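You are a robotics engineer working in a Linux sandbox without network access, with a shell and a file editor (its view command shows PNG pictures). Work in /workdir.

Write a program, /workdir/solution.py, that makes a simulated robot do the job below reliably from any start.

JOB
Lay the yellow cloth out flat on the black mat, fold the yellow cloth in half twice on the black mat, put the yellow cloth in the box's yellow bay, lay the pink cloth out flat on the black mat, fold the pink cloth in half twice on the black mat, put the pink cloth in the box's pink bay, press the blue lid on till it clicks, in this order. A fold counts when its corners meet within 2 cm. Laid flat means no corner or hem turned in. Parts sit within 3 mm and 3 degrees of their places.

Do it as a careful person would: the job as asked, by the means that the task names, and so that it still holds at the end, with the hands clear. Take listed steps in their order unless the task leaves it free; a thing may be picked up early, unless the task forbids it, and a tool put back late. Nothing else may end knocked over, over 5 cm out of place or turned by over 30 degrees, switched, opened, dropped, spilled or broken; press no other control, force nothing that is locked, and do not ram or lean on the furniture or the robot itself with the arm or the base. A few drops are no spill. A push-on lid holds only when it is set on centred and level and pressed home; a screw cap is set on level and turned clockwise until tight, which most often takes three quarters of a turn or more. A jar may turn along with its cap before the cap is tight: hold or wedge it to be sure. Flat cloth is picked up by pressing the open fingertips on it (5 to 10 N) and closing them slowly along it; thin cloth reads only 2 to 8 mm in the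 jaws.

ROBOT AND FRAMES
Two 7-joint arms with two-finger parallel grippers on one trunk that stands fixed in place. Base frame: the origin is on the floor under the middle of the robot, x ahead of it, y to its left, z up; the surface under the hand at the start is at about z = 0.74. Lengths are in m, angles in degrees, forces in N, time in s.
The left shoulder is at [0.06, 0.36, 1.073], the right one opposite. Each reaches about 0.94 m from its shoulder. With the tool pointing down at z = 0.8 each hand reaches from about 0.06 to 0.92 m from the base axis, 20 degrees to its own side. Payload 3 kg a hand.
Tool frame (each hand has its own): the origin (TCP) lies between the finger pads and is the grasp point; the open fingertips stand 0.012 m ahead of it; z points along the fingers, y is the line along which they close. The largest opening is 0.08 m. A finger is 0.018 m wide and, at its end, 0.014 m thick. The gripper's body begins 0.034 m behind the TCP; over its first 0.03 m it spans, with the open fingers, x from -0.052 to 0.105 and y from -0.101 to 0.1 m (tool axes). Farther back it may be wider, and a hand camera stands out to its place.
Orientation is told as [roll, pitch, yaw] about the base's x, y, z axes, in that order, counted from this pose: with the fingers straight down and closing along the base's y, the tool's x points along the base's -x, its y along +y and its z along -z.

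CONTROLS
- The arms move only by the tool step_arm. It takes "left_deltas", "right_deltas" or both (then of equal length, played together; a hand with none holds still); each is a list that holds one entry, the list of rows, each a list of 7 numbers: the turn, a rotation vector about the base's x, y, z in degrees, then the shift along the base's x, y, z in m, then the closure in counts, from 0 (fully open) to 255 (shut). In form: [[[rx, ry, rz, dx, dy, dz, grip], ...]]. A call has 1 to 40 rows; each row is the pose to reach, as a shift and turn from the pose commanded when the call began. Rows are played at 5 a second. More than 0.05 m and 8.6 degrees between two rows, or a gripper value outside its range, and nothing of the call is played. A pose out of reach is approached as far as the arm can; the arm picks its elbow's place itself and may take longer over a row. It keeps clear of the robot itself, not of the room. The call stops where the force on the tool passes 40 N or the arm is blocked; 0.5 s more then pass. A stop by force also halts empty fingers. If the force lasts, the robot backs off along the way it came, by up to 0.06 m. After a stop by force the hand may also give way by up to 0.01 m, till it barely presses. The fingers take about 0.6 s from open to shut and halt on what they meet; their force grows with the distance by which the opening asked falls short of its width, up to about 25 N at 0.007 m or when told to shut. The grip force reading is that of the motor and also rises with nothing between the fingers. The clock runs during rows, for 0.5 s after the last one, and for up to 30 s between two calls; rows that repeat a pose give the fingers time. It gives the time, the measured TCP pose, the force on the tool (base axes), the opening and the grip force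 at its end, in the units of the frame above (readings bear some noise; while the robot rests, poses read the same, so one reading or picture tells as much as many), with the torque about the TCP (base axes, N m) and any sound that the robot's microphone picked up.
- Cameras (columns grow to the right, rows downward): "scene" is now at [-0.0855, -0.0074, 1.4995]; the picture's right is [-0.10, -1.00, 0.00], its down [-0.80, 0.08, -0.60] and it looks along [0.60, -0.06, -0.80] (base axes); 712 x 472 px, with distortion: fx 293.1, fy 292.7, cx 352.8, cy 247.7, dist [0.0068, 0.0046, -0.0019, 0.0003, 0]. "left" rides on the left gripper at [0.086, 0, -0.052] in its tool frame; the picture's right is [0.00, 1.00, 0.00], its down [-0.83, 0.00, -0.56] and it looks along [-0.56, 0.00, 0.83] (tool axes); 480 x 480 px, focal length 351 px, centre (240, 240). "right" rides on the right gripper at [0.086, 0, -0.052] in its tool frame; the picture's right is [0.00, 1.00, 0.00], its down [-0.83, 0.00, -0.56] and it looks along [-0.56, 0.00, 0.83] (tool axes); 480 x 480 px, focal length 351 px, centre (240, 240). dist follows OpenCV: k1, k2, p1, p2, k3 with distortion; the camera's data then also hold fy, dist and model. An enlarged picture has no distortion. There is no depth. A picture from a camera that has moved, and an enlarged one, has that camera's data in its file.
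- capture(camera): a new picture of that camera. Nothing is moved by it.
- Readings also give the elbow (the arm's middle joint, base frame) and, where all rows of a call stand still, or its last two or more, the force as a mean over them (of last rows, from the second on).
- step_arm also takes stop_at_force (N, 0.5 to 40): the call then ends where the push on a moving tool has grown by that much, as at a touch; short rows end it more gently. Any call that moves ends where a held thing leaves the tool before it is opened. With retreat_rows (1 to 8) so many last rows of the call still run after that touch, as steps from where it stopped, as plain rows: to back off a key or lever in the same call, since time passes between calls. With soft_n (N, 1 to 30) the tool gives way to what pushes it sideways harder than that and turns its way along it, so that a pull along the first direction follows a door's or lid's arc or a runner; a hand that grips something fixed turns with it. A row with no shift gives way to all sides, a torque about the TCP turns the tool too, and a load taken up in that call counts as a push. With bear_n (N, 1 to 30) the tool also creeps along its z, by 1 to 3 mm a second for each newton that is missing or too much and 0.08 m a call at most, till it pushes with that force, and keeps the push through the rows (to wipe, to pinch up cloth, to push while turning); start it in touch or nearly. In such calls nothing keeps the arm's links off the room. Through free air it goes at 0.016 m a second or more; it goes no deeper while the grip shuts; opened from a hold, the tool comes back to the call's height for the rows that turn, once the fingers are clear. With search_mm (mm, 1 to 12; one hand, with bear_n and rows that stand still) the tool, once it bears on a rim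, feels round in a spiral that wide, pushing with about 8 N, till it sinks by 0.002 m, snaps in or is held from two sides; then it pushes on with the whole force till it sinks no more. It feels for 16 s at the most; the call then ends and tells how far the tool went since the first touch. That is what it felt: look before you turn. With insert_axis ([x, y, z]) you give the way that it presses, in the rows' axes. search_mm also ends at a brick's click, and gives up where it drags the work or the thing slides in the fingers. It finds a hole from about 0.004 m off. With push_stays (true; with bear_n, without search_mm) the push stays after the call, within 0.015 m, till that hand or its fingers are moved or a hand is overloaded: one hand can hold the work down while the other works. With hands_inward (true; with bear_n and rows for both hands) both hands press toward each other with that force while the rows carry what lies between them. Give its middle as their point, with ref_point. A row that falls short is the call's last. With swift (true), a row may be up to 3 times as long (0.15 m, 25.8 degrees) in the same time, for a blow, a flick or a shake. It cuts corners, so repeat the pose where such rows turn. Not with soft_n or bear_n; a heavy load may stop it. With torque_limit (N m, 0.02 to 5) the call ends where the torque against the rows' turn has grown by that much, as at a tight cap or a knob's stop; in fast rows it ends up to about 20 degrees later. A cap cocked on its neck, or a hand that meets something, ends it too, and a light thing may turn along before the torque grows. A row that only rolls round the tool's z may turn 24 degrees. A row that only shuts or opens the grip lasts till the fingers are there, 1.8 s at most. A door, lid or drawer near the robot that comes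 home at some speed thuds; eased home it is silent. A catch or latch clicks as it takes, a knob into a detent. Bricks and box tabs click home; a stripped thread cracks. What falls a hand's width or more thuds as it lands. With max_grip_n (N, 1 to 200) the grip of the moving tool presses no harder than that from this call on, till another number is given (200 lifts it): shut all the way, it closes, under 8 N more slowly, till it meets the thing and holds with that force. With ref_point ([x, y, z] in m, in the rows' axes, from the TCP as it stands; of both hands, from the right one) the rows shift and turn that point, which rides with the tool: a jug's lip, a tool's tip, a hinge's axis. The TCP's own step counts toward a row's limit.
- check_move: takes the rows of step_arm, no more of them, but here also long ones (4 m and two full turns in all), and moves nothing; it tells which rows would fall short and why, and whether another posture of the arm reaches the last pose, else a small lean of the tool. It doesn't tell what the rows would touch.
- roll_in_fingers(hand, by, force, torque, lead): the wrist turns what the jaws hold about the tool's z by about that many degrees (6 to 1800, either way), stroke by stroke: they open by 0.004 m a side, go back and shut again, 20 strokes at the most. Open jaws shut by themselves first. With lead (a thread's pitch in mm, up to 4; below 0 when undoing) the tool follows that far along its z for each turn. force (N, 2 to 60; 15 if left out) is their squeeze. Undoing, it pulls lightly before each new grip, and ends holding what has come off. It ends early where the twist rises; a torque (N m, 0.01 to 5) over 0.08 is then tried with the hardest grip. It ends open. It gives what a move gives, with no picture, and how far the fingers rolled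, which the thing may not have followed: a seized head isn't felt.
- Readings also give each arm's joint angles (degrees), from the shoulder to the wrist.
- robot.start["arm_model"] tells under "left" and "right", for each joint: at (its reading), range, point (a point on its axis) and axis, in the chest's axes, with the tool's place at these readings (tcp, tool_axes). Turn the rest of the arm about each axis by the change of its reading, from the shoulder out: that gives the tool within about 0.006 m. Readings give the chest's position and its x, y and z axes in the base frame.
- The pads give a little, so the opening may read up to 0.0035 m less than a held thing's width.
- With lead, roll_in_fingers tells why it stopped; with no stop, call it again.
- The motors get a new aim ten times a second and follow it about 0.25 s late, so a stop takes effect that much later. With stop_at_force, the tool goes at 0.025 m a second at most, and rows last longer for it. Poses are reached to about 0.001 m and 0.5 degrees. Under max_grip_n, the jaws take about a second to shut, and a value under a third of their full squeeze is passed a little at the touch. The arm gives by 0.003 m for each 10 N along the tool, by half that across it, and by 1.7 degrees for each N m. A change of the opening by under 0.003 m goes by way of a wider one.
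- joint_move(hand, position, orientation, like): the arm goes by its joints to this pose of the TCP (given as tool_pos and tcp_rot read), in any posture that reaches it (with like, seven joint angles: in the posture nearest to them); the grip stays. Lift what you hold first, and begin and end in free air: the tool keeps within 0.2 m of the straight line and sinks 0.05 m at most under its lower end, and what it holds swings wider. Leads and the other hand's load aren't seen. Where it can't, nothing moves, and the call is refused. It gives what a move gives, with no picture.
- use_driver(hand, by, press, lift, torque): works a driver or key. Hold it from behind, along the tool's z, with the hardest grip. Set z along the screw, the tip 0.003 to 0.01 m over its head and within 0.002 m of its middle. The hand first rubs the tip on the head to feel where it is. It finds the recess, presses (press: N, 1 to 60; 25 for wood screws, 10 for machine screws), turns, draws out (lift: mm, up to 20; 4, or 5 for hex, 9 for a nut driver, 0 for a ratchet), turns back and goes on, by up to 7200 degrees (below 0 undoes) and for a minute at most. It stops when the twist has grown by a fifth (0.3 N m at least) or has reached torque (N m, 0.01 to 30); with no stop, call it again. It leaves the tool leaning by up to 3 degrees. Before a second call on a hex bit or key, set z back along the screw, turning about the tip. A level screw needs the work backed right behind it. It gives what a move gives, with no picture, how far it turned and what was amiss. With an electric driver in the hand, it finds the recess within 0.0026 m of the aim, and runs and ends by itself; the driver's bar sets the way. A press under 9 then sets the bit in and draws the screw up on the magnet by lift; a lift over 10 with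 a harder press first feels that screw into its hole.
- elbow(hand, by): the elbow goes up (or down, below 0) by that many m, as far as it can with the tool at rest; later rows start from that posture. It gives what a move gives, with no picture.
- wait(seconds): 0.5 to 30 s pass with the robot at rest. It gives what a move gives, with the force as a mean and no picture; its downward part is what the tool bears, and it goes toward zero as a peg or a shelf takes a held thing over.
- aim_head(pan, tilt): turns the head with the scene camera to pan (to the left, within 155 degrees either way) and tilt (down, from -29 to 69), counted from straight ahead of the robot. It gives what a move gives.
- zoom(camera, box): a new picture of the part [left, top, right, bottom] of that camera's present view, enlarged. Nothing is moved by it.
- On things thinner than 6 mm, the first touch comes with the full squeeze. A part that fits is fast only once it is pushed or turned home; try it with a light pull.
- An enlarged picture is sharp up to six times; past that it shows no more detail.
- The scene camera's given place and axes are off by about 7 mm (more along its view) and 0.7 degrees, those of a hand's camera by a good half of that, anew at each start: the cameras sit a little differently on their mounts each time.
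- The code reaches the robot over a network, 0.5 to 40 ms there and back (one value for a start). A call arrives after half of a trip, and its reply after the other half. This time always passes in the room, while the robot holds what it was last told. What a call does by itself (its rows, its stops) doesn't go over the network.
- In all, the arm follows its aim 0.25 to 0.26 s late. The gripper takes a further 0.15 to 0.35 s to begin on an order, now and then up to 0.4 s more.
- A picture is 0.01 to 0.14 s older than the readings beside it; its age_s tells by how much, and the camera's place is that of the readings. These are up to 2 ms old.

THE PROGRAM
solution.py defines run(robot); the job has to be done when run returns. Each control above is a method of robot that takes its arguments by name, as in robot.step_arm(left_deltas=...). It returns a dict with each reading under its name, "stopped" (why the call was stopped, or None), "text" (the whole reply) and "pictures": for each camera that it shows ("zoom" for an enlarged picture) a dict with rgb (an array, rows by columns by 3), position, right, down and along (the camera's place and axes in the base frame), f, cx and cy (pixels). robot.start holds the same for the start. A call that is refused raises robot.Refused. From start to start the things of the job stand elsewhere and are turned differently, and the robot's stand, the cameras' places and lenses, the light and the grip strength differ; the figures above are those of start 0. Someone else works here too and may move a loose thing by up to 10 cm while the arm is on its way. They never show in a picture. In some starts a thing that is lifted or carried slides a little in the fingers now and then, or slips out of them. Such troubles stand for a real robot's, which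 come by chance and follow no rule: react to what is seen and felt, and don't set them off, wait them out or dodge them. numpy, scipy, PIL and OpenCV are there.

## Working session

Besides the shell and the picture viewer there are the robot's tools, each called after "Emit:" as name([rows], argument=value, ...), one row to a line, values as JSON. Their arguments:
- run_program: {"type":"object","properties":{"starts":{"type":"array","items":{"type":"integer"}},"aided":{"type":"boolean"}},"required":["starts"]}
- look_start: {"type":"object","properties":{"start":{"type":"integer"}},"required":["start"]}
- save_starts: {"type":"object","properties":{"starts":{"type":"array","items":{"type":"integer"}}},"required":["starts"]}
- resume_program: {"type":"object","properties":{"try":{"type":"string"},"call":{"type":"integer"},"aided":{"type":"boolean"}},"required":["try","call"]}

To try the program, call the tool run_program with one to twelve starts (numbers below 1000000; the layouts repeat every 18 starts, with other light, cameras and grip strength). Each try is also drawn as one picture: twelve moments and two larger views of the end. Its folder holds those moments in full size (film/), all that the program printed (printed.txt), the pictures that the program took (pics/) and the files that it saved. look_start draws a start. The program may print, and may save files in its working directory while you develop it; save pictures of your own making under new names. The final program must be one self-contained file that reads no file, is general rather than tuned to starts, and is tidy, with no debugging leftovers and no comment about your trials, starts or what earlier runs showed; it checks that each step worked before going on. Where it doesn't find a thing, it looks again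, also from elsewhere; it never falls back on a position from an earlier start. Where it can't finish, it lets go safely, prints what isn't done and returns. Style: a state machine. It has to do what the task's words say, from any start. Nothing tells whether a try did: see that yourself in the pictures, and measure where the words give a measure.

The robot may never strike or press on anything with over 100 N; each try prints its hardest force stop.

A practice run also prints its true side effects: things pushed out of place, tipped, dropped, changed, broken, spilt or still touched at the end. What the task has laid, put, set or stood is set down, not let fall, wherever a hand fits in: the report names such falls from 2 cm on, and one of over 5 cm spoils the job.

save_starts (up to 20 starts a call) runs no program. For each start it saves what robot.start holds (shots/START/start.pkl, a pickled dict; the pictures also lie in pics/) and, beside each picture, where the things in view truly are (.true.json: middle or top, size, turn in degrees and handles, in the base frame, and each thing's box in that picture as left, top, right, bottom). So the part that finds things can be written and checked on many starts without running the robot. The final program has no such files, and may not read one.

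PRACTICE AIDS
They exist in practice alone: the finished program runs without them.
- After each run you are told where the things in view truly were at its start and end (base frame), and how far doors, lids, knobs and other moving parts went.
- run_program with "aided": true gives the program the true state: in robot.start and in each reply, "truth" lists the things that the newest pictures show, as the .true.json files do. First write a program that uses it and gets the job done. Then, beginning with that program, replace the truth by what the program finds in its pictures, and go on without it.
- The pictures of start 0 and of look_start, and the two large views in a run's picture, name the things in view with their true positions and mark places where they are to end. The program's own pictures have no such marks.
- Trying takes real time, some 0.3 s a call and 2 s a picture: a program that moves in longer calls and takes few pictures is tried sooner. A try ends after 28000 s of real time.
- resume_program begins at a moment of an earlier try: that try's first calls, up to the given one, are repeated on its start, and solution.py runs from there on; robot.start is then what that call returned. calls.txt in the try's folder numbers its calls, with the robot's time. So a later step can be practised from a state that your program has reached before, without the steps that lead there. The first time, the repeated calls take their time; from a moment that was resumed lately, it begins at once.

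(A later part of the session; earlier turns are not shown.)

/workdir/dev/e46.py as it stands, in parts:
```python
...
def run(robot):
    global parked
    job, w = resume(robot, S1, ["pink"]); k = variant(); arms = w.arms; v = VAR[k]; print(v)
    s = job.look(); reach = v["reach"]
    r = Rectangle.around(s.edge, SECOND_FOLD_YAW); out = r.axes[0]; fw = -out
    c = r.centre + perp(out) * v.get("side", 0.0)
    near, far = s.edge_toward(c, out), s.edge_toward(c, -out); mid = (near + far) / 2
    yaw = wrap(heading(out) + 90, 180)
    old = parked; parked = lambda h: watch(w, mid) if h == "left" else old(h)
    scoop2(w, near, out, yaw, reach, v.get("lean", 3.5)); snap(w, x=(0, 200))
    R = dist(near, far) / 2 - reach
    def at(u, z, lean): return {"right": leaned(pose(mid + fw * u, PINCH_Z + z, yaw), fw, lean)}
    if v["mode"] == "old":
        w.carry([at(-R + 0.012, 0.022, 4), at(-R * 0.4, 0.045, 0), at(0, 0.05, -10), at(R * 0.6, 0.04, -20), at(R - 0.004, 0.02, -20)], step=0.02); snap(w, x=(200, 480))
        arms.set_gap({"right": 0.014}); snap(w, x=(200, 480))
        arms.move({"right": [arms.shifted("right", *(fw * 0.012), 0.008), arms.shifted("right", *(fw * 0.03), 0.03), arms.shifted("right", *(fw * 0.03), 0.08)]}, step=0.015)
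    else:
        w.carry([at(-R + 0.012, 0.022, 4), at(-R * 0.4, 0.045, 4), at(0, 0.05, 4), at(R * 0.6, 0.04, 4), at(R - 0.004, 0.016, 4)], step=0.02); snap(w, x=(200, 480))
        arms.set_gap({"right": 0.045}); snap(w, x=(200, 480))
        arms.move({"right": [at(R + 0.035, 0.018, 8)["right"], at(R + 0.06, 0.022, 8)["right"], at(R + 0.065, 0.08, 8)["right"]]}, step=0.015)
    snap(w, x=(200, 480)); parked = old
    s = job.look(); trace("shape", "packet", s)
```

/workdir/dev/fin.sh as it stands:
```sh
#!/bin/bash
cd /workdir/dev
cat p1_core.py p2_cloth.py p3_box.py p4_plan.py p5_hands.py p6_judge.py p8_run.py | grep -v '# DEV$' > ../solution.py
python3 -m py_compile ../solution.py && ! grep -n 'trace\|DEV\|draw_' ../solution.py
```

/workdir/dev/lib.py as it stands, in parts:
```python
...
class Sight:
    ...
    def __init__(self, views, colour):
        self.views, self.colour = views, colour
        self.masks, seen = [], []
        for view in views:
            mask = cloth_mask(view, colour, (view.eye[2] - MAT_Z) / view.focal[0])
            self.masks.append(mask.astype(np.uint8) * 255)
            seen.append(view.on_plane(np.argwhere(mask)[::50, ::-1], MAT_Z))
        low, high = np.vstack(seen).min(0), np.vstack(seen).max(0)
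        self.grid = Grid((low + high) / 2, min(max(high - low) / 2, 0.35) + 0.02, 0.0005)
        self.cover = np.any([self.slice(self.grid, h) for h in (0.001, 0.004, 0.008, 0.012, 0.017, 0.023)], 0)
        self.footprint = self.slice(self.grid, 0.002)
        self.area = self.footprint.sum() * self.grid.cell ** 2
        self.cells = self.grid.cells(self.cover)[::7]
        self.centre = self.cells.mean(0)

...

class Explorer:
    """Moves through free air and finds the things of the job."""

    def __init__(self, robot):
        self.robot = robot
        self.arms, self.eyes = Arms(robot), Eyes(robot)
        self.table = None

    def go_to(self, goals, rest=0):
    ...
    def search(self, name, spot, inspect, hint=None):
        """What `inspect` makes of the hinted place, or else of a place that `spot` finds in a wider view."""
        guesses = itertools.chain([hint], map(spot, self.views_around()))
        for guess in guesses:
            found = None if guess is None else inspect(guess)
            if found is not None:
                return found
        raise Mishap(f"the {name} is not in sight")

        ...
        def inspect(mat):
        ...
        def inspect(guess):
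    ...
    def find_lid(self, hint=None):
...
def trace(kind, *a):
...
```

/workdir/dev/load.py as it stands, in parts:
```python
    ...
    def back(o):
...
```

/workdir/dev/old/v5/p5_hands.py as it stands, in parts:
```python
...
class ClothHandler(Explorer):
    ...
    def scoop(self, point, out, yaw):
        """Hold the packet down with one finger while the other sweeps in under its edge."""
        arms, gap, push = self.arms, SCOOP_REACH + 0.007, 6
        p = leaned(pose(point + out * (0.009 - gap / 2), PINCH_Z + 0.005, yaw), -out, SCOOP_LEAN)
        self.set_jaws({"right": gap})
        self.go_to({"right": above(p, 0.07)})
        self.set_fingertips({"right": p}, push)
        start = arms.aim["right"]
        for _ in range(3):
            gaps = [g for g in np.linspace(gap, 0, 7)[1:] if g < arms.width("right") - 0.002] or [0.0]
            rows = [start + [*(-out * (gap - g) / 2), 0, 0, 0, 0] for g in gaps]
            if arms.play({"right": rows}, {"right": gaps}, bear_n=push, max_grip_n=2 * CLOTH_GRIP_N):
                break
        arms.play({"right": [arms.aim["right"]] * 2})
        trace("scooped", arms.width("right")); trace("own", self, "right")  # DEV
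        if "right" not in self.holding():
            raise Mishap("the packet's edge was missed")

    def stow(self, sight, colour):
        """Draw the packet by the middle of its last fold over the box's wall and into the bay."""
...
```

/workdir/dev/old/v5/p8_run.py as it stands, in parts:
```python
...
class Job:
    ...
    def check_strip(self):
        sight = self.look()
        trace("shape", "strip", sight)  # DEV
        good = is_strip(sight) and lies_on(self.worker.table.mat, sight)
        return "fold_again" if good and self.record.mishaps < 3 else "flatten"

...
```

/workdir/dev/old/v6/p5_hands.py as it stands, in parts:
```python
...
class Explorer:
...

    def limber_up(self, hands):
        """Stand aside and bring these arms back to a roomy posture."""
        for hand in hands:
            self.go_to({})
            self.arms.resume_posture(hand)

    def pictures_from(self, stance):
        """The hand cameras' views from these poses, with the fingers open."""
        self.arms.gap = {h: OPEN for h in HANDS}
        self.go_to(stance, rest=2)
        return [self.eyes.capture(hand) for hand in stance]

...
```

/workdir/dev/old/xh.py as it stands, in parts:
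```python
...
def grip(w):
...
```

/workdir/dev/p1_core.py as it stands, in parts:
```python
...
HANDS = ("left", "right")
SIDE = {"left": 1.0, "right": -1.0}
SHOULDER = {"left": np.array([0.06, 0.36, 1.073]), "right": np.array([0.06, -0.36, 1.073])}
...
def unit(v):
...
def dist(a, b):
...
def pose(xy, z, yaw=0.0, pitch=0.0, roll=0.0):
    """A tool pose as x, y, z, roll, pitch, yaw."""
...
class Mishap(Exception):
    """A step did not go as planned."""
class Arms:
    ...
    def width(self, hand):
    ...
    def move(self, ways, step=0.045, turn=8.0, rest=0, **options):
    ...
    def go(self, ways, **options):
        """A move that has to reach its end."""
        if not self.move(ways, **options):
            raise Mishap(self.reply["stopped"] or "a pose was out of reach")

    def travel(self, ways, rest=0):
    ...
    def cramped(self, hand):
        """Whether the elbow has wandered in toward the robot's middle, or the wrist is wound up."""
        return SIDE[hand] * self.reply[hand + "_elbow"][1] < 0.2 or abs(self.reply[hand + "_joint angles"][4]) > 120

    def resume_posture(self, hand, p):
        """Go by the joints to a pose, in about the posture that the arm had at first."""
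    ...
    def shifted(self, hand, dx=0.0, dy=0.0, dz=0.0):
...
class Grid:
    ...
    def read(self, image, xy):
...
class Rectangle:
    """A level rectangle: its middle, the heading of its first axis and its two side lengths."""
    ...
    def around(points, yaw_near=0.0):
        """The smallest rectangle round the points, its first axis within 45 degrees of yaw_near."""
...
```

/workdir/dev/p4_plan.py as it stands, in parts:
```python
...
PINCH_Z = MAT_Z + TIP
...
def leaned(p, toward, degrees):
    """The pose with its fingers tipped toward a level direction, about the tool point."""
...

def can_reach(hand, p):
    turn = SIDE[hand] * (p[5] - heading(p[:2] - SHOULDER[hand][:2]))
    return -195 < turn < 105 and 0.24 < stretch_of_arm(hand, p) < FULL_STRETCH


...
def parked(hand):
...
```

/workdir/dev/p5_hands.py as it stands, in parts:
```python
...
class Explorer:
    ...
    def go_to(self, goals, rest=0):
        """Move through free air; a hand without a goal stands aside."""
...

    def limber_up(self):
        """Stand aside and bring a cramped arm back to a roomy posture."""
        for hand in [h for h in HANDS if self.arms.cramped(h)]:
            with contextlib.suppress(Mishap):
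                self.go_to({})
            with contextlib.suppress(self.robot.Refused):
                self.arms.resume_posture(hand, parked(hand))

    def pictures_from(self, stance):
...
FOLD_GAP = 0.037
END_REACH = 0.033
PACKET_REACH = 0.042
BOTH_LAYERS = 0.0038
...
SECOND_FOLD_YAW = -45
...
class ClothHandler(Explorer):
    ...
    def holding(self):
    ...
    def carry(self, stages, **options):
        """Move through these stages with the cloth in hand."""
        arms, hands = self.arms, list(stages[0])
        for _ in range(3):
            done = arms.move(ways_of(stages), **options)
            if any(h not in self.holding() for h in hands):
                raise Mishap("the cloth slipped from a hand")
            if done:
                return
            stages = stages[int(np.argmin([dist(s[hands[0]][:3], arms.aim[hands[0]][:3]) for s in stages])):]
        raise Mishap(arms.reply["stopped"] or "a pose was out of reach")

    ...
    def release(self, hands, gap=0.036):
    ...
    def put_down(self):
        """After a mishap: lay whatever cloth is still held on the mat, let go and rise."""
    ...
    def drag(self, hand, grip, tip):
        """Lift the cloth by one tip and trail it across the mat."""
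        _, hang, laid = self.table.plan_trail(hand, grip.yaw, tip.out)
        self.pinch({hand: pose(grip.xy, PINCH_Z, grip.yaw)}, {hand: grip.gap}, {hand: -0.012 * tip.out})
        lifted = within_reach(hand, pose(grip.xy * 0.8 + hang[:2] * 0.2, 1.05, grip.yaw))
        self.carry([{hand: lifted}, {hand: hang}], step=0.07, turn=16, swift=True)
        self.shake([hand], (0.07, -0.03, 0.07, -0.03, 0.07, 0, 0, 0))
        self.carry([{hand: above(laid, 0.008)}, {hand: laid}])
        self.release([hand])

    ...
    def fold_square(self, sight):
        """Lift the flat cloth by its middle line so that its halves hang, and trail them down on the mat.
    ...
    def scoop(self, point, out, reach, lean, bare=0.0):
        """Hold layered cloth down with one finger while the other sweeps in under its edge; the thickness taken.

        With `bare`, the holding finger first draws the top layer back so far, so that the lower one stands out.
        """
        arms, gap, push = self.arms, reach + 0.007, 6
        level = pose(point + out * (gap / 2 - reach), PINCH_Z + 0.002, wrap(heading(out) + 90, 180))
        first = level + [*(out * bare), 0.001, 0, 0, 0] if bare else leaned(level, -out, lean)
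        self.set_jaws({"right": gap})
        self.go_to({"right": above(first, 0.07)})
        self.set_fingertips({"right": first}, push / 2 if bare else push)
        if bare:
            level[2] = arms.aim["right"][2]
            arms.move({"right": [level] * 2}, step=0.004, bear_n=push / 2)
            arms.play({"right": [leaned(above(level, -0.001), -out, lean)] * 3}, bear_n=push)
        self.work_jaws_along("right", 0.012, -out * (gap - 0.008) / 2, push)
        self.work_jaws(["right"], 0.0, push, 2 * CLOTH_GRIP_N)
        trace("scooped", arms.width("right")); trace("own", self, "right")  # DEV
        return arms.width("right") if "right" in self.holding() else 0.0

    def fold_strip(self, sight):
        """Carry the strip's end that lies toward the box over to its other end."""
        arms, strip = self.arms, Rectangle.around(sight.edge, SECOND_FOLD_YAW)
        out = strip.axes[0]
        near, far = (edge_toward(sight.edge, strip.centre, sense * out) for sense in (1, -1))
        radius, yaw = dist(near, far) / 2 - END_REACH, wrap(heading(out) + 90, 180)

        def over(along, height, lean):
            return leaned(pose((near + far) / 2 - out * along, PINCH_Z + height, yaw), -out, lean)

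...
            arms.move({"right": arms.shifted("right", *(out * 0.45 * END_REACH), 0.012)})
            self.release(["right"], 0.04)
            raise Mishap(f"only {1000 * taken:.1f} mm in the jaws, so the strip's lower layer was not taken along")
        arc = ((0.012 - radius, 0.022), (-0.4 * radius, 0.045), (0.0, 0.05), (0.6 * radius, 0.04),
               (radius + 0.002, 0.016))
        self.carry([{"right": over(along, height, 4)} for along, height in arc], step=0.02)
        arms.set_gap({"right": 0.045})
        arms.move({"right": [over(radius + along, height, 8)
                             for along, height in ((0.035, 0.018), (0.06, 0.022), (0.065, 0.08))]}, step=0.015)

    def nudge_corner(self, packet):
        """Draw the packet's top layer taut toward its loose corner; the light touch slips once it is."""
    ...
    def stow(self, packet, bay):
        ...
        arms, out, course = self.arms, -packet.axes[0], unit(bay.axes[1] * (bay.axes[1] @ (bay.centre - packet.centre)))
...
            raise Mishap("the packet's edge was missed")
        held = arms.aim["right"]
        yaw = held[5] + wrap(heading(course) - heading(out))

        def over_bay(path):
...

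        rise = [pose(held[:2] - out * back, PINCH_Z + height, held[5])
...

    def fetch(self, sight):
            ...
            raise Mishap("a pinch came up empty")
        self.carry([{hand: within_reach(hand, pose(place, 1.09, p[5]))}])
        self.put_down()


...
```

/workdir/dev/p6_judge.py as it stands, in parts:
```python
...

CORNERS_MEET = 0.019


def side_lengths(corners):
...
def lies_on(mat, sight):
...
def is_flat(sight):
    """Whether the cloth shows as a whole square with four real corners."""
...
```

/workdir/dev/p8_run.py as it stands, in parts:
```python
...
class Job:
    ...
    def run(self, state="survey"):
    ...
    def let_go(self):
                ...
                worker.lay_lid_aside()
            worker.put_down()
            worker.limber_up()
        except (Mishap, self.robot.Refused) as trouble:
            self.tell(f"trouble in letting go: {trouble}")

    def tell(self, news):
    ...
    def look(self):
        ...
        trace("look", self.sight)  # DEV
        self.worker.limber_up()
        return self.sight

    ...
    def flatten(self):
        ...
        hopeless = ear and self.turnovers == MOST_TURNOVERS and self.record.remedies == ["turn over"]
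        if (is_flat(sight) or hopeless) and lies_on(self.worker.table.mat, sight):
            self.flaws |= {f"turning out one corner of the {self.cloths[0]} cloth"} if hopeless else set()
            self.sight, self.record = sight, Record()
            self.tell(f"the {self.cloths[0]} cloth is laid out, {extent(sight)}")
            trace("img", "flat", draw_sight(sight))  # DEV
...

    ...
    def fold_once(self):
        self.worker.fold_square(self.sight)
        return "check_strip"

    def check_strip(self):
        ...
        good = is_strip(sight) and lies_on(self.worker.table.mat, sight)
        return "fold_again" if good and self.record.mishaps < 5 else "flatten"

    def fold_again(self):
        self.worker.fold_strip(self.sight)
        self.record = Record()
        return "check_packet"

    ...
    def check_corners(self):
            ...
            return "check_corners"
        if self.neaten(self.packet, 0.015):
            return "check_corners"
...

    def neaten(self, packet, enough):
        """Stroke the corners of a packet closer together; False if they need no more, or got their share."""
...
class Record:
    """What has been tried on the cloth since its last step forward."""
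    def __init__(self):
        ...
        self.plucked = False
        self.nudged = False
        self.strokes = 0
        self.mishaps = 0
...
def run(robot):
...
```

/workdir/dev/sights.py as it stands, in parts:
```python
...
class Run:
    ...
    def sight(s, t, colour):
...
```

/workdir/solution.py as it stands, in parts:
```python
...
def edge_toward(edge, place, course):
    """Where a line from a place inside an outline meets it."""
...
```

View /workdir/dev/m.png

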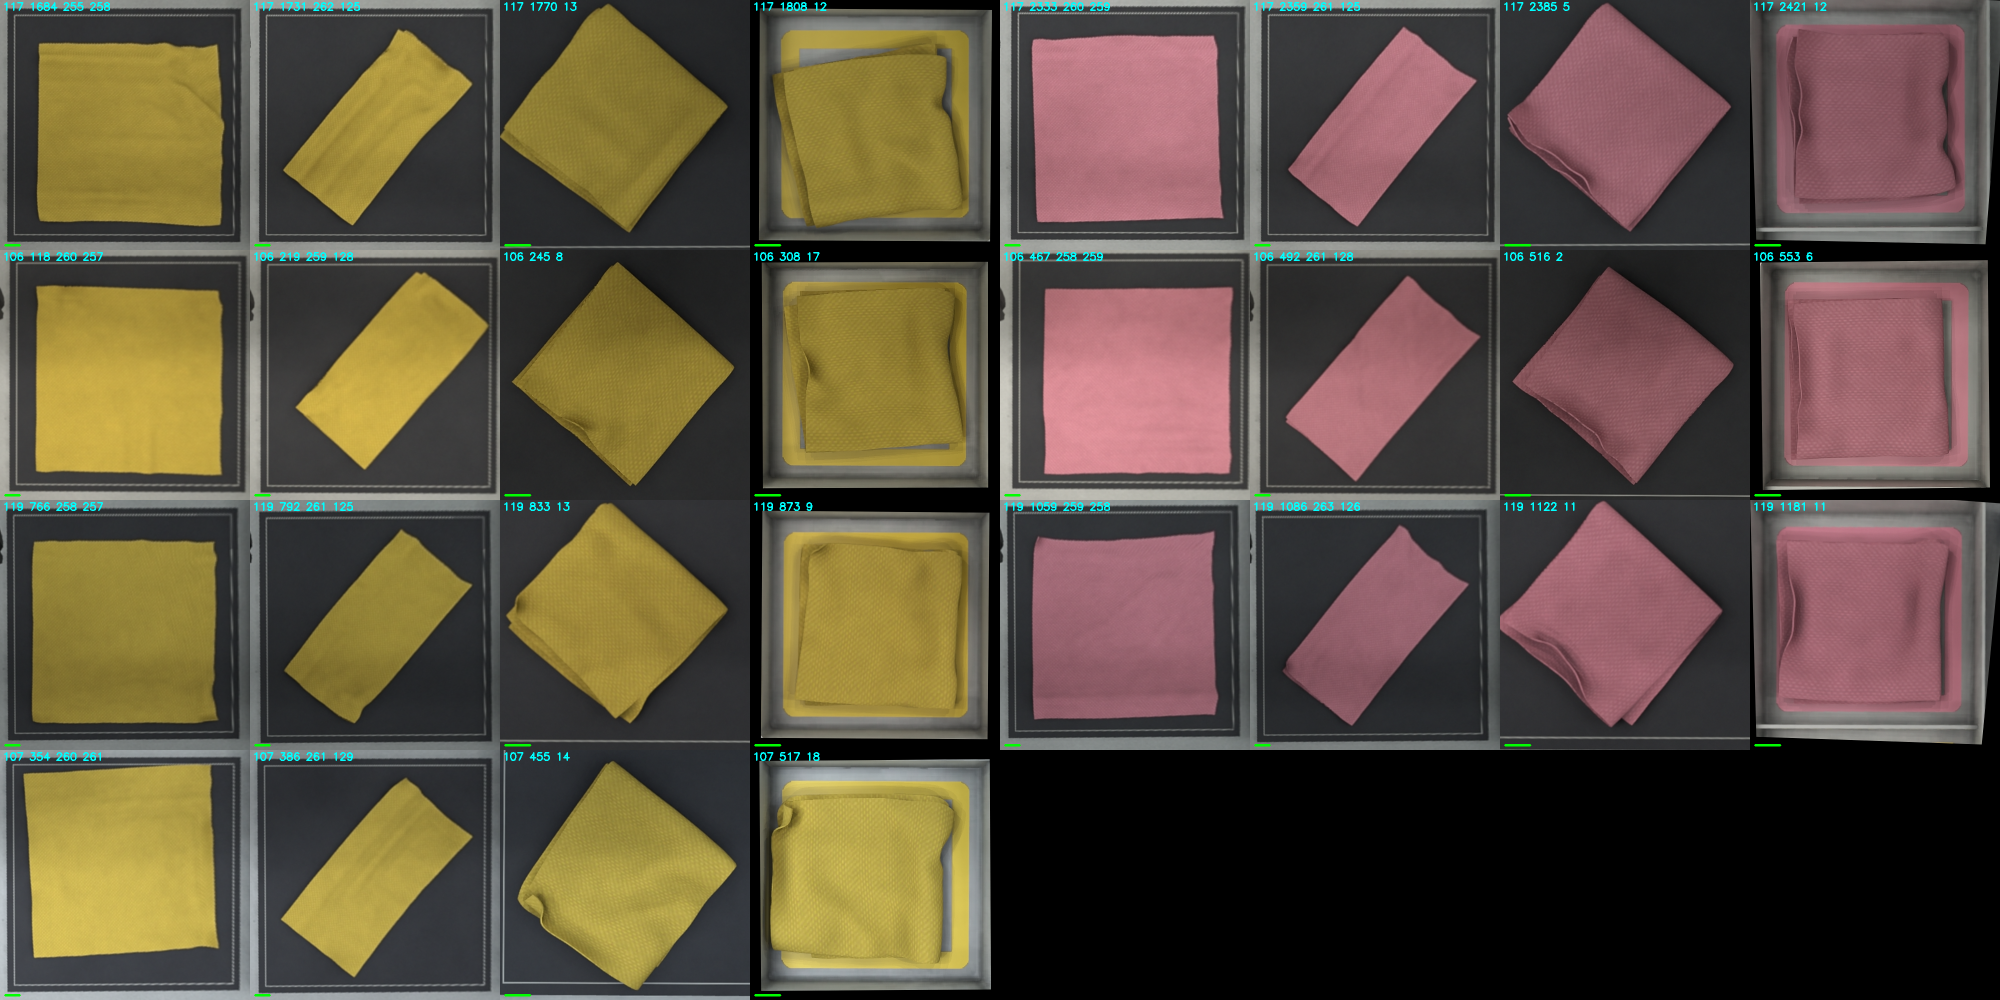

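```bash
cd /workdir/dev; mkdir -p old/v11; cp p*.py old/v11/; python3 - <<'E'
def sub(f, a, b):
    t=open(f).read(); assert t.count(a)==1,(f,a,t.count(a)); open(f,'w').write(t.replace(a,b))
f='p1_core.py'
sub(f,'''        """Whether the elbow has wandered in toward the robot's middle, or the wrist is wound up."""
        return SIDE[hand] * self.reply[hand + "_elbow"][1] < 0.2 or abs(self.reply[hand + "_joint angles"][4]) > 120
''','''        """Whether the elbow has wandered far to one side, or the upper arm or the forearm is wound up."""
        joints = self.reply[hand + "_joint angles"]
        return not 0.2 < SIDE[hand] * self.reply[hand + "_elbow"][1] < 0.54 or abs(joints[2]) > 55 or abs(joints[4]) > 90
'''.replace('''        return not 0.2 < SIDE[hand] * self.reply[hand + "_elbow"][1] < 0.54 or''','''        elbow = SIDE[hand] * self.reply[hand + "_elbow"][1]
        return not 0.2 < elbow < 0.54 or'''))
f='p4_plan.py'
sub(f,'''def can_reach(hand, p):''','''def off_shoulder(hand, xy):
    """The place, moved away from the shoulder till the hand can rise there with the elbow up."""
    out = xy - SHOULDER[hand][:2]
    return xy + unit(out) * max(0.42 - np.linalg.norm(out), 0.0)


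def can_reach(hand, p):''')
f='p5_hands.py'
sub(f,'''    def limber_up(self):
        """Stand aside and bring a cramped arm back to a roomy posture."""
        for hand in [h for h in HANDS if self.arms.cramped(h)]:
            with contextlib.suppress(Mishap):
                self.go_to({})
            with contextlib.suppress(self.robot.Refused):
                self.arms.resume_posture(hand, parked(hand))
''','''    def limber_up(self, hands):
        """Stand aside and bring these arms back to a roomy posture."""
        arms = self.arms
        for hand in hands:
            try:
                self.go_to({})
            except Mishap:
                arms.move({hand: arms.shifted(hand, 0.0, SIDE[hand] * 0.05, max(0.98 - arms.aim[hand][2], 0.0))})
            with contextlib.suppress(self.robot.Refused):
                arms.resume_posture(hand, parked(hand))
''')
sub(f,'pose(grip.xy * 0.8 + hang[:2] * 0.2, 1.05, grip.yaw))','pose(off_shoulder(hand, grip.xy * 0.8 + hang[:2] * 0.2), 1.05, grip.yaw))')
sub(f,'pose(place, 1.09, p[5]))}])','pose(off_shoulder(hand, place), 1.09, p[5]))}])')
sub(f,'END_REACH = 0.033\n','END_SCOOPS = ((0.034, 2.6, 0.006), (0.038, 1.9, 0.0), (0.04, 2.2, 0.006))\n')
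sub(f,'''    def fold_strip(self, sight):
        """Carry the strip's end that lies toward the box over to its other end."""
        arms, strip = self.arms, Rectangle.around(sight.edge, SECOND_FOLD_YAW)
''','''    def fold_strip(self, sight, attempt):
        """Carry the strip's end that lies toward the box over to its other end; False if it was laid back.

        Each attempt scoops the end up in another way. The last one goes on even with a thin hold.
        """
        arms, strip = self.arms, Rectangle.around(sight.edge, SECOND_FOLD_YAW)
        reach, lean, bare = END_SCOOPS[attempt]
''')
sub(f,'dist(near, far) / 2 - END_REACH','dist(near, far) / 2 - reach')
sub(f,'''        def over(along, height, lean):
            return leaned(pose((near + far) / 2 - out * along, PINCH_Z + height, yaw), -out, lean)
''','''        def over(along, height, degrees):
            return leaned(pose((near + far) / 2 - out * along, PINCH_Z + height, yaw), -out, degrees)
''')
sub(f,'''        if (taken := self.scoop(near, out, END_REACH, lean=2.8, bare=0.006)) < BOTH_LAYERS:
            arms.move({"right": arms.shifted("right", *(out * 0.45 * END_REACH), 0.012)})
            self.release(["right"], 0.04)
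            raise Mishap(f"only {1000 * taken:.1f} mm in the jaws, so the strip's lower layer was not taken along")
''','''        if self.scoop(near, out, reach, lean, bare) < BOTH_LAYERS and attempt + 1 < len(END_SCOOPS):
            arms.move({"right": arms.shifted("right", *(out * reach / 3), 0.012)})
            self.release(["right"], 0.04)
            return False
''')
sub(f,'''(0.065, 0.08))]}, step=0.015)
''','''(0.065, 0.08))]}, step=0.015)
        return True
''')
sub(f,'''        return arms.width("right") if "right" in self.holding() else 0.0
''','''        if "right" not in self.holding():
            raise Mishap("the cloth's edge was missed")
        return arms.width("right")
''')
sub(f,'''        if not self.scoop(edge_toward(packet.edge, packet.centre, out), out, PACKET_REACH, lean=3.5):
            raise Mishap("the packet's edge was missed")
''','''        self.scoop(edge_toward(packet.edge, packet.centre, out), out, PACKET_REACH, lean=3.5)
''')
f='p8_run.py'
sub(f,'''            worker.put_down()
            worker.limber_up()
''','''            worker.put_down()
            worker.limber_up(HANDS)
''')
sub(f,'''        self.worker.limber_up()
        return self.sight''','''        self.worker.limber_up(list(filter(self.worker.arms.cramped, HANDS)))
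        return self.sight''')
sub(f,'''        if (is_flat(sight) or hopeless) and lies_on(self.worker.table.mat, sight):
''','''        if (is_flat(sight) or hopeless) and lies_on(self.worker.table.mat, sight) and self.record.mishaps < 3:
''')
sub(f,'''            self.sight, self.record = sight, Record()
''','''            self.sight = sight
''')
sub(f,'''        self.worker.fold_square(self.sight)
''','''        self.worker.fold_square(self.sight)
        self.record = Record()
''')
sub(f,'self.record.mishaps < 5 else','self.record.mishaps < 3 else')
sub(f,'''        self.worker.fold_strip(self.sight)
        self.record = Record()
''','''        if not self.worker.fold_strip(self.sight, self.record.scoops):
            self.tell("the hold on the strip's end was too thin for both layers")
            self.record.scoops += 1
            return "check_strip"
        self.record = Record()
''')
sub(f,'''        if self.neaten(self.packet, 0.015):''','''        if self.packet.spread < CORNER_ASTRAY and self.neaten(self.packet, 0.015):''')
sub(f,'''        self.nudged = False
''','''        self.scoops = 0
        self.nudged = False
''')
sub('p6_judge.py','CORNERS_MEET = 0.019\n','CORNERS_MEET = 0.019\nCORNER_ASTRAY = 0.028\n')
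# say why a pose was out of reach
sub('p1_core.py','''            raise Mishap(self.reply["stopped"] or "a pose was out of reach")
''','''            raise Mishap(self.hindrance())

    def hindrance(self):
        """Why the last move fell short."""
        return self.reply["stopped"] or " ".join(line for line in self.reply["text"].split("\\n") if "reach" in line)
''')
sub('p5_hands.py','''raise Mishap(arms.reply["stopped"] or "a pose was out of reach")''','raise Mishap(arms.hindrance())')
E
./fin.sh; awk 'length>120 {print NR": "$0}' ../solution.py; grep -n 'END_REACH' ../solution.py; sed -n '/^class Job/,/def survey/p' ../solution.py | head -80
```

```text
class Job:
    """The state machine: each state does or checks one step and names the next state."""

    MOST_PASSES = {"survey": 3, "begin_cloth": 3, "flatten": 110, "fold_once": 14, "check_strip": 36,
                   "fold_again": 28, "check_packet": 24, "check_corners": 40, "stow": 10, "check_bay": 24,
                   "close_box": 16, "check_lid": 4}
    AFTER_MISHAP = {"fold_once": "flatten", "fold_again": "check_strip", "check_corners": "check_packet",
                    "stow": "check_packet"}

    def __init__(self, robot):
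        self.robot = robot
        self.worker = Worker(robot)
        self.cloths = ["yellow", "pink"]
        self.closed = False
        self.flaws = set()
        self.turnovers = 0
        self.passes = collections.Counter()
        self.sight = None
        self.packet = None
        self.place = None
        self.record = Record()

    def run(self, state="survey"):
        while state:
            self.passes[state] += 1
            if self.passes[state] > self.MOST_PASSES[state]:
                break
            try:
                state = getattr(self, state)()
            except (Mishap, self.robot.Refused) as trouble:
                self.tell(f"trouble in {state}: {trouble}")
                self.let_go()
                state = self.AFTER_MISHAP.get(state, state)
        self.report()

    def let_go(self):
        """Set down whatever is held and raise the hands."""
        worker, self.sight = self.worker, None
        self.record.mishaps += 1
        try:
            if not self.cloths and worker.holds_lid():
                worker.lay_lid_aside()
            worker.put_down()
            worker.limber_up(HANDS)
        except (Mishap, self.robot.Refused) as trouble:
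            self.tell(f"trouble in letting go: {trouble}")

    def tell(self, news):
        print(f"{self.worker.arms.reply['time_s']:7.1f} s  {news}")

    def report(self):
        undone = sorted(self.flaws)
        undone += [f"folding the {colour} cloth and putting it in its bay" for colour in self.cloths]
        undone += [] if self.closed else ["pressing the lid on"]
        print("Not done: " + "; ".join(undone) if undone else "Done: both cloths are folded and boxed, the lid is on.")

    def look(self):
        """Look at the cloth in work, first where it is expected."""
        place, self.place = self.worker.table.mat.centre if self.place is None else self.place, None
        self.sight = self.worker.find_cloth(self.cloths[0], place)
        self.worker.limber_up(list(filter(self.worker.arms.cramped, HANDS)))
        return self.sight

    def look_for_lid(self):
        hint = None if self.place is None else Rectangle(self.place, self.worker.table.box.yaw, BOX_SIZE)
        self.place = None
        lid = self.worker.find_lid(hint)
        return lid

    # ---- the states

    def survey(self):
```

```bash
cd /workdir/dev; python3 - <<'E'
def sub(f, a, b):
    t=open(f).read(); assert t.count(a)==1,(f,a,t.count(a)); open(f,'w').write(t.replace(a,b))
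f='p8_run.py'
sub(f,'''        lid = self.worker.find_lid(hint)
        trace("lid", lid)  # DEV
        return lid
''','''        return self.worker.find_lid(hint)
''')
sub(f,'''    def run(self, state="survey"):
''','''    def run(self):
        state = "survey"
''')
f='p5_hands.py'
sub(f,'''        for guess in guesses:
            found = None if guess is None else inspect(guess)
            if found is not None:
                return found
''','''        for guess in guesses:
            with contextlib.suppress(*UNREADABLE):
                if guess is not None and (found := inspect(guess)) is not None:
                    return found
''')
sub(f,'''class Explorer:''','''UNREADABLE = (ValueError, IndexError, cv2.error)


class Explorer:''')
sub('p8_run.py','''            except (Mishap, self.robot.Refused) as trouble:
                self.tell(f"trouble in {state}''','''            except (Mishap, self.robot.Refused, *UNREADABLE) as trouble:
                self.tell(f"trouble in {state}''')
sub('p2_cloth.py','''            self.masks.append(mask.astype''','''            if mask is None:
                raise Mishap(f"the {colour} cloth is not in both pictures")
            self.masks.append(mask.astype''')
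E
./fin.sh; awk 'length>120 {print NR": "$0}' ../solution.py; cp ../solution.py old/final_b.py; cat p[1-7]_*.py p0_dev.py p9_draw.py > lib.py; diff old/final_a.py old/final_b.py | grep '^>' | wc -l; python3 - <<'E'
import ast,builtins,symtable
src=open('/workdir/solution.py').read()
import importlib.util
spec=importlib.util.spec_from_file_location('s','/workdir/solution.py'); m=importlib.util.module_from_spec(spec); spec.loader.exec_module(m)
def walk(t):
    for s in t.get_symbols():
        if s.is_global() and s.is_referenced() and not hasattr(m,s.get_name()) and not hasattr(builtins,s.get_name()): print('undefined',t.get_name(),s.get_name())
    for c in t.get_children(): walk(c)
walk(symtable.symtable(src,'s','exec'))
print(m.off_shoulder('left', m.np.array([0.3,0.3])), m.off_shoulder('left', m.np.array([0.6,0.3])))
E
sed -n '/def scoop/,/def nudge_corner/p' ../solution.py; rm -rf /workdir/__pycache__
```

```text
69
undefined top x
undefined top y
[0.46745985 0.25813504] [0.6 0.3]
    def scoop(self, point, out, reach, lean, bare=0.0):
        """Hold layered cloth down with one finger while the other sweeps in under its edge; the thickness taken.

        With `bare`, the holding finger first draws the top layer back so far, so that the lower one stands out.
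        """
        arms, gap, push = self.arms, reach + 0.007, 6
        level = pose(point + out * (gap / 2 - reach), PINCH_Z + 0.002, wrap(heading(out) + 90, 180))
        first = level + [*(out * bare), 0.001, 0, 0, 0] if bare else leaned(level, -out, lean)
        self.set_jaws({"right": gap})
        self.go_to({"right": above(first, 0.07)})
        self.set_fingertips({"right": first}, push / 2 if bare else push)
        if bare:
            level[2] = arms.aim["right"][2]
            arms.move({"right": [level] * 2}, step=0.004, bear_n=push / 2)
            arms.play({"right": [leaned(above(level, -0.001), -out, lean)] * 3}, bear_n=push)
        self.work_jaws_along("right", 0.012, -out * (gap - 0.008) / 2, push)
        self.work_jaws(["right"], 0.0, push, 2 * CLOTH_GRIP_N)
        if "right" not in self.holding():
            raise Mishap("the cloth's edge was missed")
        return arms.width("right")

    def fold_strip(self, sight, attempt):
        """Carry the strip's end that lies toward the box over to its other end; False if it was laid back.

        Each attempt scoops the end up in another way. The last one goes on even with a thin hold.
        """
        arms, strip = self.arms, Rectangle.around(sight.edge, SECOND_FOLD_YAW)
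        reach, lean, bare = END_SCOOPS[attempt]
        out = strip.axes[0]
        near, far = (edge_toward(sight.edge, strip.centre, sense * out) for sense in (1, -1))
        radius, yaw = dist(near, far) / 2 - reach, wrap(heading(out) + 90, 180)

        def over(along, height, degrees):
            return leaned(pose((near + far) / 2 - out * along, PINCH_Z + height, yaw), -out, degrees)

        if self.scoop(near, out, reach, lean, bare) < BOTH_LAYERS and attempt + 1 < len(END_SCOOPS):
            arms.move({"right": arms.shifted("right", *(out * reach / 3), 0.012)})
            self.release(["right"], 0.04)
            return False
        arc = ((0.012 - radius, 0.022), (-0.4 * radius, 0.045), (0.0, 0.05), (0.6 * radius, 0.04),
               (radius + 0.002, 0.016))
        self.carry([{"right": over(along, height, 4)} for along, height in arc], step=0.02)
        arms.set_gap({"right": 0.045})
        arms.move({"right": [over(radius + along, height, 8)
                             for along, height in ((0.035, 0.018), (0.06, 0.022), (0.065, 0.08))]}, step=0.015)
        return True

    def nudge_corner(self, packet):
```

Emit:
run_program(starts=[125,112,115,116])

```text
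start 125: the program ran to its end; ended at 948 s after 855 calls; force stops 9, the hardest at 40 N; side effects: none; picture: runs/145_start125/film.png
truly, at the start (base frame, m): yellow cloth middle [0.294, 0.404, 0.766]; black mat top [0.445, 0.07, 0.742], turned -90.0 degrees; box's yellow bay top [0.367, -0.205, 0.744], turned -90.0 degrees; pink cloth middle [0.564, 0.376, 0.755]; box's pink bay top [0.542, -0.205, 0.744], turned -90.0 degrees; blue lid middle [0.504, -0.416, 0.757], turned -95.0 degrees; grey wipe box middle [0.455, -0.205, 0.76], turned -90.0 degrees; folded work t-shirt middle [0.475, 0.728, 0.769], turned -89.0 degrees; folded work t-shirt middle [0.471, 0.718, 0.749], turned -91.0 degrees
truly, at the end (base frame, m): yellow cloth middle [0.376, -0.208, 0.75]; black mat top [0.445, 0.07, 0.742], turned -90.0 degrees; box's yellow bay top [0.367, -0.205, 0.744], turned -90.0 degrees; pink cloth middle [0.537, -0.206, 0.751]; box's pink bay top [0.542, -0.207, 0.744], turned -90.0 degrees; blue lid middle [0.455, -0.206, 0.791], turned -90.0 degrees; yellow knob middle [0.465, -0.615, 0.749], turned -160.0 degrees; ring nut middle [0.39, -0.625, 0.744], turned -90.0 degrees; blue knob middle [0.465, -0.667, 0.749], turned -110.0 degrees; ring nut middle [0.39, -0.672, 0.744], turned -90.0 degrees; folded work t-shirt middle [0.475, 0.728, 0.769], turned -89.0 degrees; thumb nut middle [0.325, -0.66, 0.746], turned -90.0 degrees; folded work t-shirt middle [0.471, 0.718, 0.749], turned -91.0 degrees; red knob middle [0.465, -0.719, 0.749], turned -50.0 degrees; dimmer board middle [0.565, -0.695, 0.764], turned -86.0 degrees; ring nut middle [0.39, -0.719, 0.744], turned -90.0 degrees
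cm2
  139.7 s  the yellow cloth is not flat yet, it covers 635 cm2
  153.0 s  the yellow cloth is not flat yet, it covers 634 cm2
  170.6 s  the yellow cloth is not flat yet, it covers 634 cm2
  184.7 s  the yellow cloth is not flat yet, it covers 634 cm2
  208.4 s  the yellow cloth is not flat yet, it covers 490 cm2
  222.5 s  the yellow cloth is not flat yet, it covers 482 cm2
  247.5 s  the yellow cloth is not flat yet, it covers 574 cm2
  264.3 s  the yellow cloth is laid out, 257 by 259 mm
  300.3 s  after the first fold it is 265 by 127 mm
  317.3 s  the hold on the strip's end was too thin for both layers
  320.0 s  after the first fold it is 265 by 126 mm
  339.2 s  after the second fold it is 130 by 129 mm
  341.7 s  on the mat its corners lie within 12 mm
  355.6 s  on the mat its corners lie within 11 mm
  382.3 s  in the bay its corners lie within 15 mm
  395.4 s  in the bay its corners lie within 10 mm
  400.8 s  the pink cloth is not flat yet, it covers 154 cm2
  433.4 s  the pink cloth is not flat yet, it covers 277 cm2
  461.9 s  the pink cloth is not flat yet, it covers 302 cm2
  492.1 s  the pink cloth is not flat yet, it covers 432 cm2
  519.3 s  the pink cloth is not flat yet, it covers 308 cm2
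  537.4 s  trouble in flatten: the cloth slipped from a hand
  556.2 s  the pink cloth is not flat yet, it covers 346 cm2
  574.6 s  trouble in flatten: the cloth slipped from a hand
  593.4 s  the pink cloth is not flat yet, it covers 199 cm2
  632.3 s  the pink cloth is not flat yet, it covers 450 cm2
  656.7 s  the pink cloth is not flat yet, it covers 270 cm2
  685.7 s  the pink cloth is not flat yet, it covers 343 cm2
  720.5 s  the pink cloth is not flat yet, it covers 510 cm2
  745.4 s  the pink cloth is not flat yet, it covers 570 cm2
  758.2 s  the pink cloth is not flat yet, it covers 643 cm2
  774.8 s  the pink cloth is laid out, 258 by 259 mm
  799.3 s  after the first fold it is 260 by 128 mm
  815.9 s  the hold on the strip's end was too thin for both layers
  818.6 s  after the first fold it is 259 by 126 mm
  831.9 s  the hold on the strip's end was too thin for both layers
  833.8 s  after the first fold it is 262 by 126 mm
  857.0 s  after the second fold it is 132 by 128 mm
  859.5 s  on the mat its corners lie within 18 mm
  873.1 s  on the mat its corners lie within 14 mm
  897.7 s  in the bay its corners lie within 27 mm
  908.3 s  in the bay its corners lie within 9 mm
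Done: both cloths are folded and boxed, the lid is on.

start 112: the program ran to its end; ended at 763 s after 701 calls; force stops 6, the hardest at 40 N; side effects: none; picture: runs/145_start112/film.png
truly, at the start (base frame, m): yellow cloth middle [0.571, 0.36, 0.76]; black mat top [0.645, 0.07, 0.742], turned -90.0 degrees; box's yellow bay top [0.567, -0.205, 0.744], turned -90.0 degrees; pink cloth middle [0.795, 0.372, 0.757]; box's pink bay top [0.742, -0.205, 0.744], turned -90.0 degrees; blue lid middle [0.743, -0.412, 0.757], turned -85.0 degrees; grey wipe box middle [0.655, -0.205, 0.76], turned -90.0 degrees; folded work t-shirt middle [0.675, 0.728, 0.769], turned -89.0 degrees
truly, at the end (base frame, m): yellow cloth middle [0.572, -0.206, 0.75]; black mat top [0.645, 0.07, 0.742], turned -90.0 degrees; box's yellow bay top [0.568, -0.204, 0.744], turned -90.0 degrees; pink cloth middle [0.739, -0.203, 0.75]; box's pink bay top [0.743, -0.204, 0.744], turned -90.0 degrees; blue lid middle [0.655, -0.204, 0.791], turned -90.0 degrees; thumb nut middle [0.525, -0.66, 0.746], turned -90.0 degrees; ring nut middle [0.59, -0.625, 0.744], turned -90.0 degrees; ring nut middle [0.59, -0.672, 0.744], turned -90.0 degrees; yellow knob middle [0.665, -0.615, 0.749], turned -160.0 degrees; thumb nut middle [0.525, -0.72, 0.746], turned -90.0 degrees; ring nut middle [0.59, -0.719, 0.744], turned -90.0 degrees; blue knob middle [0.665, -0.667, 0.749], turned -110.0 degrees; folded work t-shirt middle [0.675, 0.728, 0.769], turned -89.0 degrees
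   17.7 s  the yellow cloth is not flat yet, it covers 159 cm2
   52.4 s  the yellow cloth is not flat yet, it covers 201 cm2
   77.8 s  the yellow cloth is not flat yet, it covers 231 cm2
  105.1 s  the yellow cloth is not flat yet, it covers 290 cm2
  134.4 s  the yellow cloth is not flat yet, it covers 551 cm2
  149.4 s  the yellow cloth is not flat yet, it covers 617 cm2
  165.4 s  the yellow cloth is not flat yet, it covers 614 cm2
  181.3 s  the yellow cloth is not flat yet, it covers 616 cm2
  195.2 s  the yellow cloth is not flat yet, it covers 615 cm2
  220.4 s  the yellow cloth is not flat yet, it covers 512 cm2
  232.7 s  the yellow cloth is not flat yet, it covers 516 cm2
  267.8 s  the yellow cloth is not flat yet, it covers 560 cm2
  284.9 s  the yellow cloth is not flat yet, it covers 640 cm2
  298.2 s  the yellow cloth is laid out, 254 by 256 mm
  330.4 s  after the first fold it is 259 by 125 mm
  351.4 s  after the second fold it is 129 by 129 mm
  354.0 s  on the mat its corners lie within 8 mm
  366.2 s  on the mat its corners lie within 10 mm
  394.3 s  in the bay its corners lie within 14 mm
  405.4 s  in the bay its corners lie within 8 mm
  411.2 s  the pink cloth is not flat yet, it covers 121 cm2
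  438.5 s  the pink cloth is not flat yet, it covers 193 cm2
  466.3 s  the pink cloth is not flat yet, it covers 164 cm2
  496.7 s  the pink cloth is not flat yet, it covers 364 cm2
  529.3 s  the pink cloth is not flat yet, it covers 483 cm2
  555.8 s  the pink cloth is not flat yet, it covers 550 cm2
  571.7 s  the pink cloth is not flat yet, it covers 630 cm2
  584.5 s  the pink cloth is not flat yet, it covers 631 cm2
  597.2 s  the pink cloth is not flat yet, it covers 630 cm2
  622.8 s  the pink cloth is not flat yet, it covers 543 cm2
  636.0 s  the pink cloth is laid out, 255 by 256 mm
  662.0 s  after the first fold it is 257 by 125 mm
  684.2 s  after the second fold it is 128 by 128 mm
  686.9 s  on the mat its corners lie within 3 mm
  711.9 s  in the bay its corners lie within 17 mm
  722.8 s  in the bay its corners lie within 9 mm
Done: both cloths are folded and boxed, the lid is on.

start 115: the program ran to its end; ended at 1648 s after 1499 calls; force stops 8, the hardest at 40 N; side effects: none; picture: runs/145_start115/film.png
truly, at the start (base frame, m): yellow cloth middle [0.46, 0.397, 0.758]; black mat top [0.545, 0.07, 0.742], turned -90.0 degrees; box's yellow bay top [0.467, -0.205, 0.744], turned -90.0 degrees; pink cloth middle [0.666, 0.42, 0.757]; box's pink bay top [0.642, -0.205, 0.744], turned -90.0 degrees; blue lid middle [0.59, -0.415, 0.757], turned -91.0 degrees; grey wipe box middle [0.555, -0.205, 0.76], turned -90.0 degrees
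truly, at the end (base frame, m): yellow cloth middle [0.47, -0.215, 0.751]; black mat top [0.545, 0.07, 0.742], turned -90.0 degrees; box's yellow bay top [0.467, -0.208, 0.744], turned -89.0 degrees; pink cloth middle [0.656, -0.205, 0.751]; box's pink bay top [0.642, -0.206, 0.744], turned -89.0 degrees; blue lid middle [0.555, -0.207, 0.791], turned -89.0 degrees; ring nut middle [0.49, -0.625, 0.744], turned -90.0 degrees; yellow knob middle [0.565, -0.615, 0.749], turned -160.0 degrees; thumb nut middle [0.425, -0.66, 0.746], turned -90.0 degrees; ring nut middle [0.49, -0.672, 0.744], turned -90.0 degrees; blue knob middle [0.565, -0.667, 0.749], turned -110.0 degrees; thumb nut middle [0.425, -0.72, 0.746], turned -90.0 degrees; ring nut middle [0.49, -0.719, 0.744], turned -90.0 degrees; folded work t-shirt middle [0.575, 0.728, 0.769], turned -89.0 degrees; red knob middle [0.565, -0.719, 0.749], turned -50.0 degrees; folded work t-shirt middle [0.571, 0.718, 0.749], turned -91.0 degrees
.6 s  after the second fold it is 133 by 129 mm
  829.1 s  on the mat its corners lie within 10 mm
  840.2 s  on the mat its corners lie within 10 mm
  865.1 s  in the bay its corners lie within 14 mm
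  875.8 s  in the bay its corners lie within 8 mm
  881.4 s  the pink cloth is not flat yet, it covers 140 cm2
  917.8 s  the pink cloth is not flat yet, it covers 235 cm2
  950.8 s  the pink cloth is not flat yet, it covers 341 cm2
  995.1 s  the pink cloth is not flat yet, it covers 527 cm2
 1008.0 s  the pink cloth is not flat yet, it covers 633 cm2
 1022.7 s  the pink cloth is laid out, 257 by 257 mm
 1050.0 s  after the first fold it is 259 by 130 mm
 1073.7 s  after the second fold it is 142 by 131 mm
 1073.7 s  the pink cloth is not flat yet, it covers 173 cm2
 1099.2 s  the pink cloth is not flat yet, it covers 255 cm2
 1144.0 s  the pink cloth is not flat yet, it covers 297 cm2
 1185.8 s  the pink cloth is not flat yet, it covers 529 cm2
 1204.5 s  the pink cloth is not flat yet, it covers 604 cm2
 1219.4 s  the pink cloth is not flat yet, it covers 623 cm2
 1232.1 s  the pink cloth is not flat yet, it covers 625 cm2
 1247.3 s  the pink cloth is not flat yet, it covers 626 cm2
 1262.5 s  the pink cloth is not flat yet, it covers 626 cm2
 1287.4 s  the pink cloth is not flat yet, it covers 580 cm2
 1309.8 s  the pink cloth is not flat yet, it covers 578 cm2
 1348.4 s  the pink cloth is not flat yet, it covers 502 cm2
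 1363.9 s  the pink cloth is not flat yet, it covers 537 cm2
 1377.3 s  the pink cloth is not flat yet, it covers 557 cm2
 1396.3 s  the pink cloth is not flat yet, it covers 555 cm2
 1422.2 s  the pink cloth is not flat yet, it covers 580 cm2
 1437.1 s  the pink cloth is laid out, 257 by 259 mm
 1464.1 s  after the first fold it is 260 by 126 mm
 1481.1 s  the hold on the strip's end was too thin for both layers
 1483.0 s  after the first fold it is 258 by 124 mm
 1496.9 s  the hold on the strip's end was too thin for both layers
 1498.9 s  after the first fold it is 263 by 124 mm
 1522.0 s  after the second fold it is 130 by 129 mm
 1524.5 s  on the mat its corners lie within 20 mm
 1537.0 s  on the mat its corners lie within 16 mm
 1546.0 s  on the mat its corners lie within 14 mm
 1574.6 s  in the bay its corners lie within 19 mm
 1585.2 s  in the bay its corners lie within 55 mm
 1597.3 s  in the bay its corners lie within 14 mm
 1608.2 s  in the bay its corners lie within 14 mm
Done: both cloths are folded and boxed, the lid is on.

start 116: the program ran to its end; ended at 749 s after 692 calls; force stops 0; side effects: none; picture: runs/145_start116/film.png
truly, at the start (base frame, m): yellow cloth middle [0.419, 0.271, 0.764]; black mat top [0.545, -0.03, 0.742], turned -90.0 degrees; box's yellow bay top [0.467, -0.305, 0.744], turned -90.0 degrees; pink cloth middle [0.71, 0.202, 0.758]; box's pink bay top [0.642, -0.305, 0.744], turned -90.0 degrees; blue lid middle [0.552, -0.543, 0.757], turned -76.0 degrees; grey wipe box middle [0.555, -0.305, 0.76], turned -90.0 degrees
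truly, at the end (base frame, m): yellow cloth middle [0.462, -0.305, 0.75]; black mat top [0.545, -0.03, 0.742], turned -90.0 degrees; box's yellow bay top [0.469, -0.304, 0.744], turned -90.0 degrees; pink cloth middle [0.637, -0.301, 0.749]; box's pink bay top [0.644, -0.305, 0.744], turned -90.0 degrees; blue lid middle [0.556, -0.304, 0.791], turned -90.0 degrees; folded work t-shirt middle [0.575, 0.628, 0.769], turned -89.0 degrees; folded work t-shirt middle [0.571, 0.618, 0.749], turned -91.0 degrees; grey wipe box middle [0.556, -0.304, 0.76], turned -90.0 degrees; ring nut middle [0.49, -0.725, 0.744], turned -90.0 degrees; yellow knob middle [0.565, -0.715, 0.749], turned -160.0 degrees; thumb nut middle [0.425, -0.76, 0.746], turned -90.0 degrees
   15.9 s  the yellow cloth is not flat yet, it covers 142 cm2
   51.0 s  the yellow cloth is not flat yet, it covers 176 cm2
   76.5 s  the yellow cloth is not flat yet, it covers 213 cm2
  106.5 s  the yellow cloth is not flat yet, it covers 303 cm2
  142.7 s  the yellow cloth is not flat yet, it covers 495 cm2
  156.5 s  the yellow cloth is not flat yet, it covers 583 cm2
  168.4 s  the yellow cloth is not flat yet, it covers 589 cm2
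  194.7 s  the yellow cloth is not flat yet, it covers 511 cm2
  208.9 s  the yellow cloth is not flat yet, it covers 597 cm2
  221.1 s  the yellow cloth is not flat yet, it covers 600 cm2
  245.1 s  the yellow cloth is not flat yet, it covers 515 cm2
  259.2 s  the yellow cloth is not flat yet, it covers 636 cm2
  272.2 s  the yellow cloth is not flat yet, it covers 645 cm2
  285.4 s  the yellow cloth is laid out, 257 by 258 mm
  311.4 s  after the first fold it is 261 by 128 mm
  333.5 s  after the second fold it is 129 by 128 mm
  336.1 s  on the mat its corners lie within 9 mm
  346.8 s  on the mat its corners lie within 2 mm
  371.4 s  in the bay its corners lie within 14 mm
  381.9 s  in the bay its corners lie within 6 mm
  388.1 s  the pink cloth is not flat yet, it covers 148 cm2
  414.8 s  the pink cloth is not flat yet, it covers 170 cm2
  439.0 s  the pink cloth is not flat yet, it covers 235 cm2
  480.4 s  the pink cloth is not flat yet, it covers 257 cm2
  508.3 s  the pink cloth is not flat yet, it covers 340 cm2
  548.6 s  the pink cloth is not flat yet, it covers 324 cm2
  576.0 s  the pink cloth is not flat yet, it covers 549 cm2
  597.8 s  the pink cloth is laid out, 258 by 258 mm
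  623.0 s  after the first fold it is 260 by 126 mm
  644.3 s  after the second fold it is 130 by 132 mm
  647.0 s  on the mat its corners lie within 10 mm
  658.7 s  on the mat its corners lie within 11 mm
  683.9 s  in the bay its corners lie within 18 mm
  695.8 s  in the bay its corners lie within 15 mm
  708.1 s  in the bay its corners lie within 8 mm
Done: both cloths are folded and boxed, the lid is on.
```

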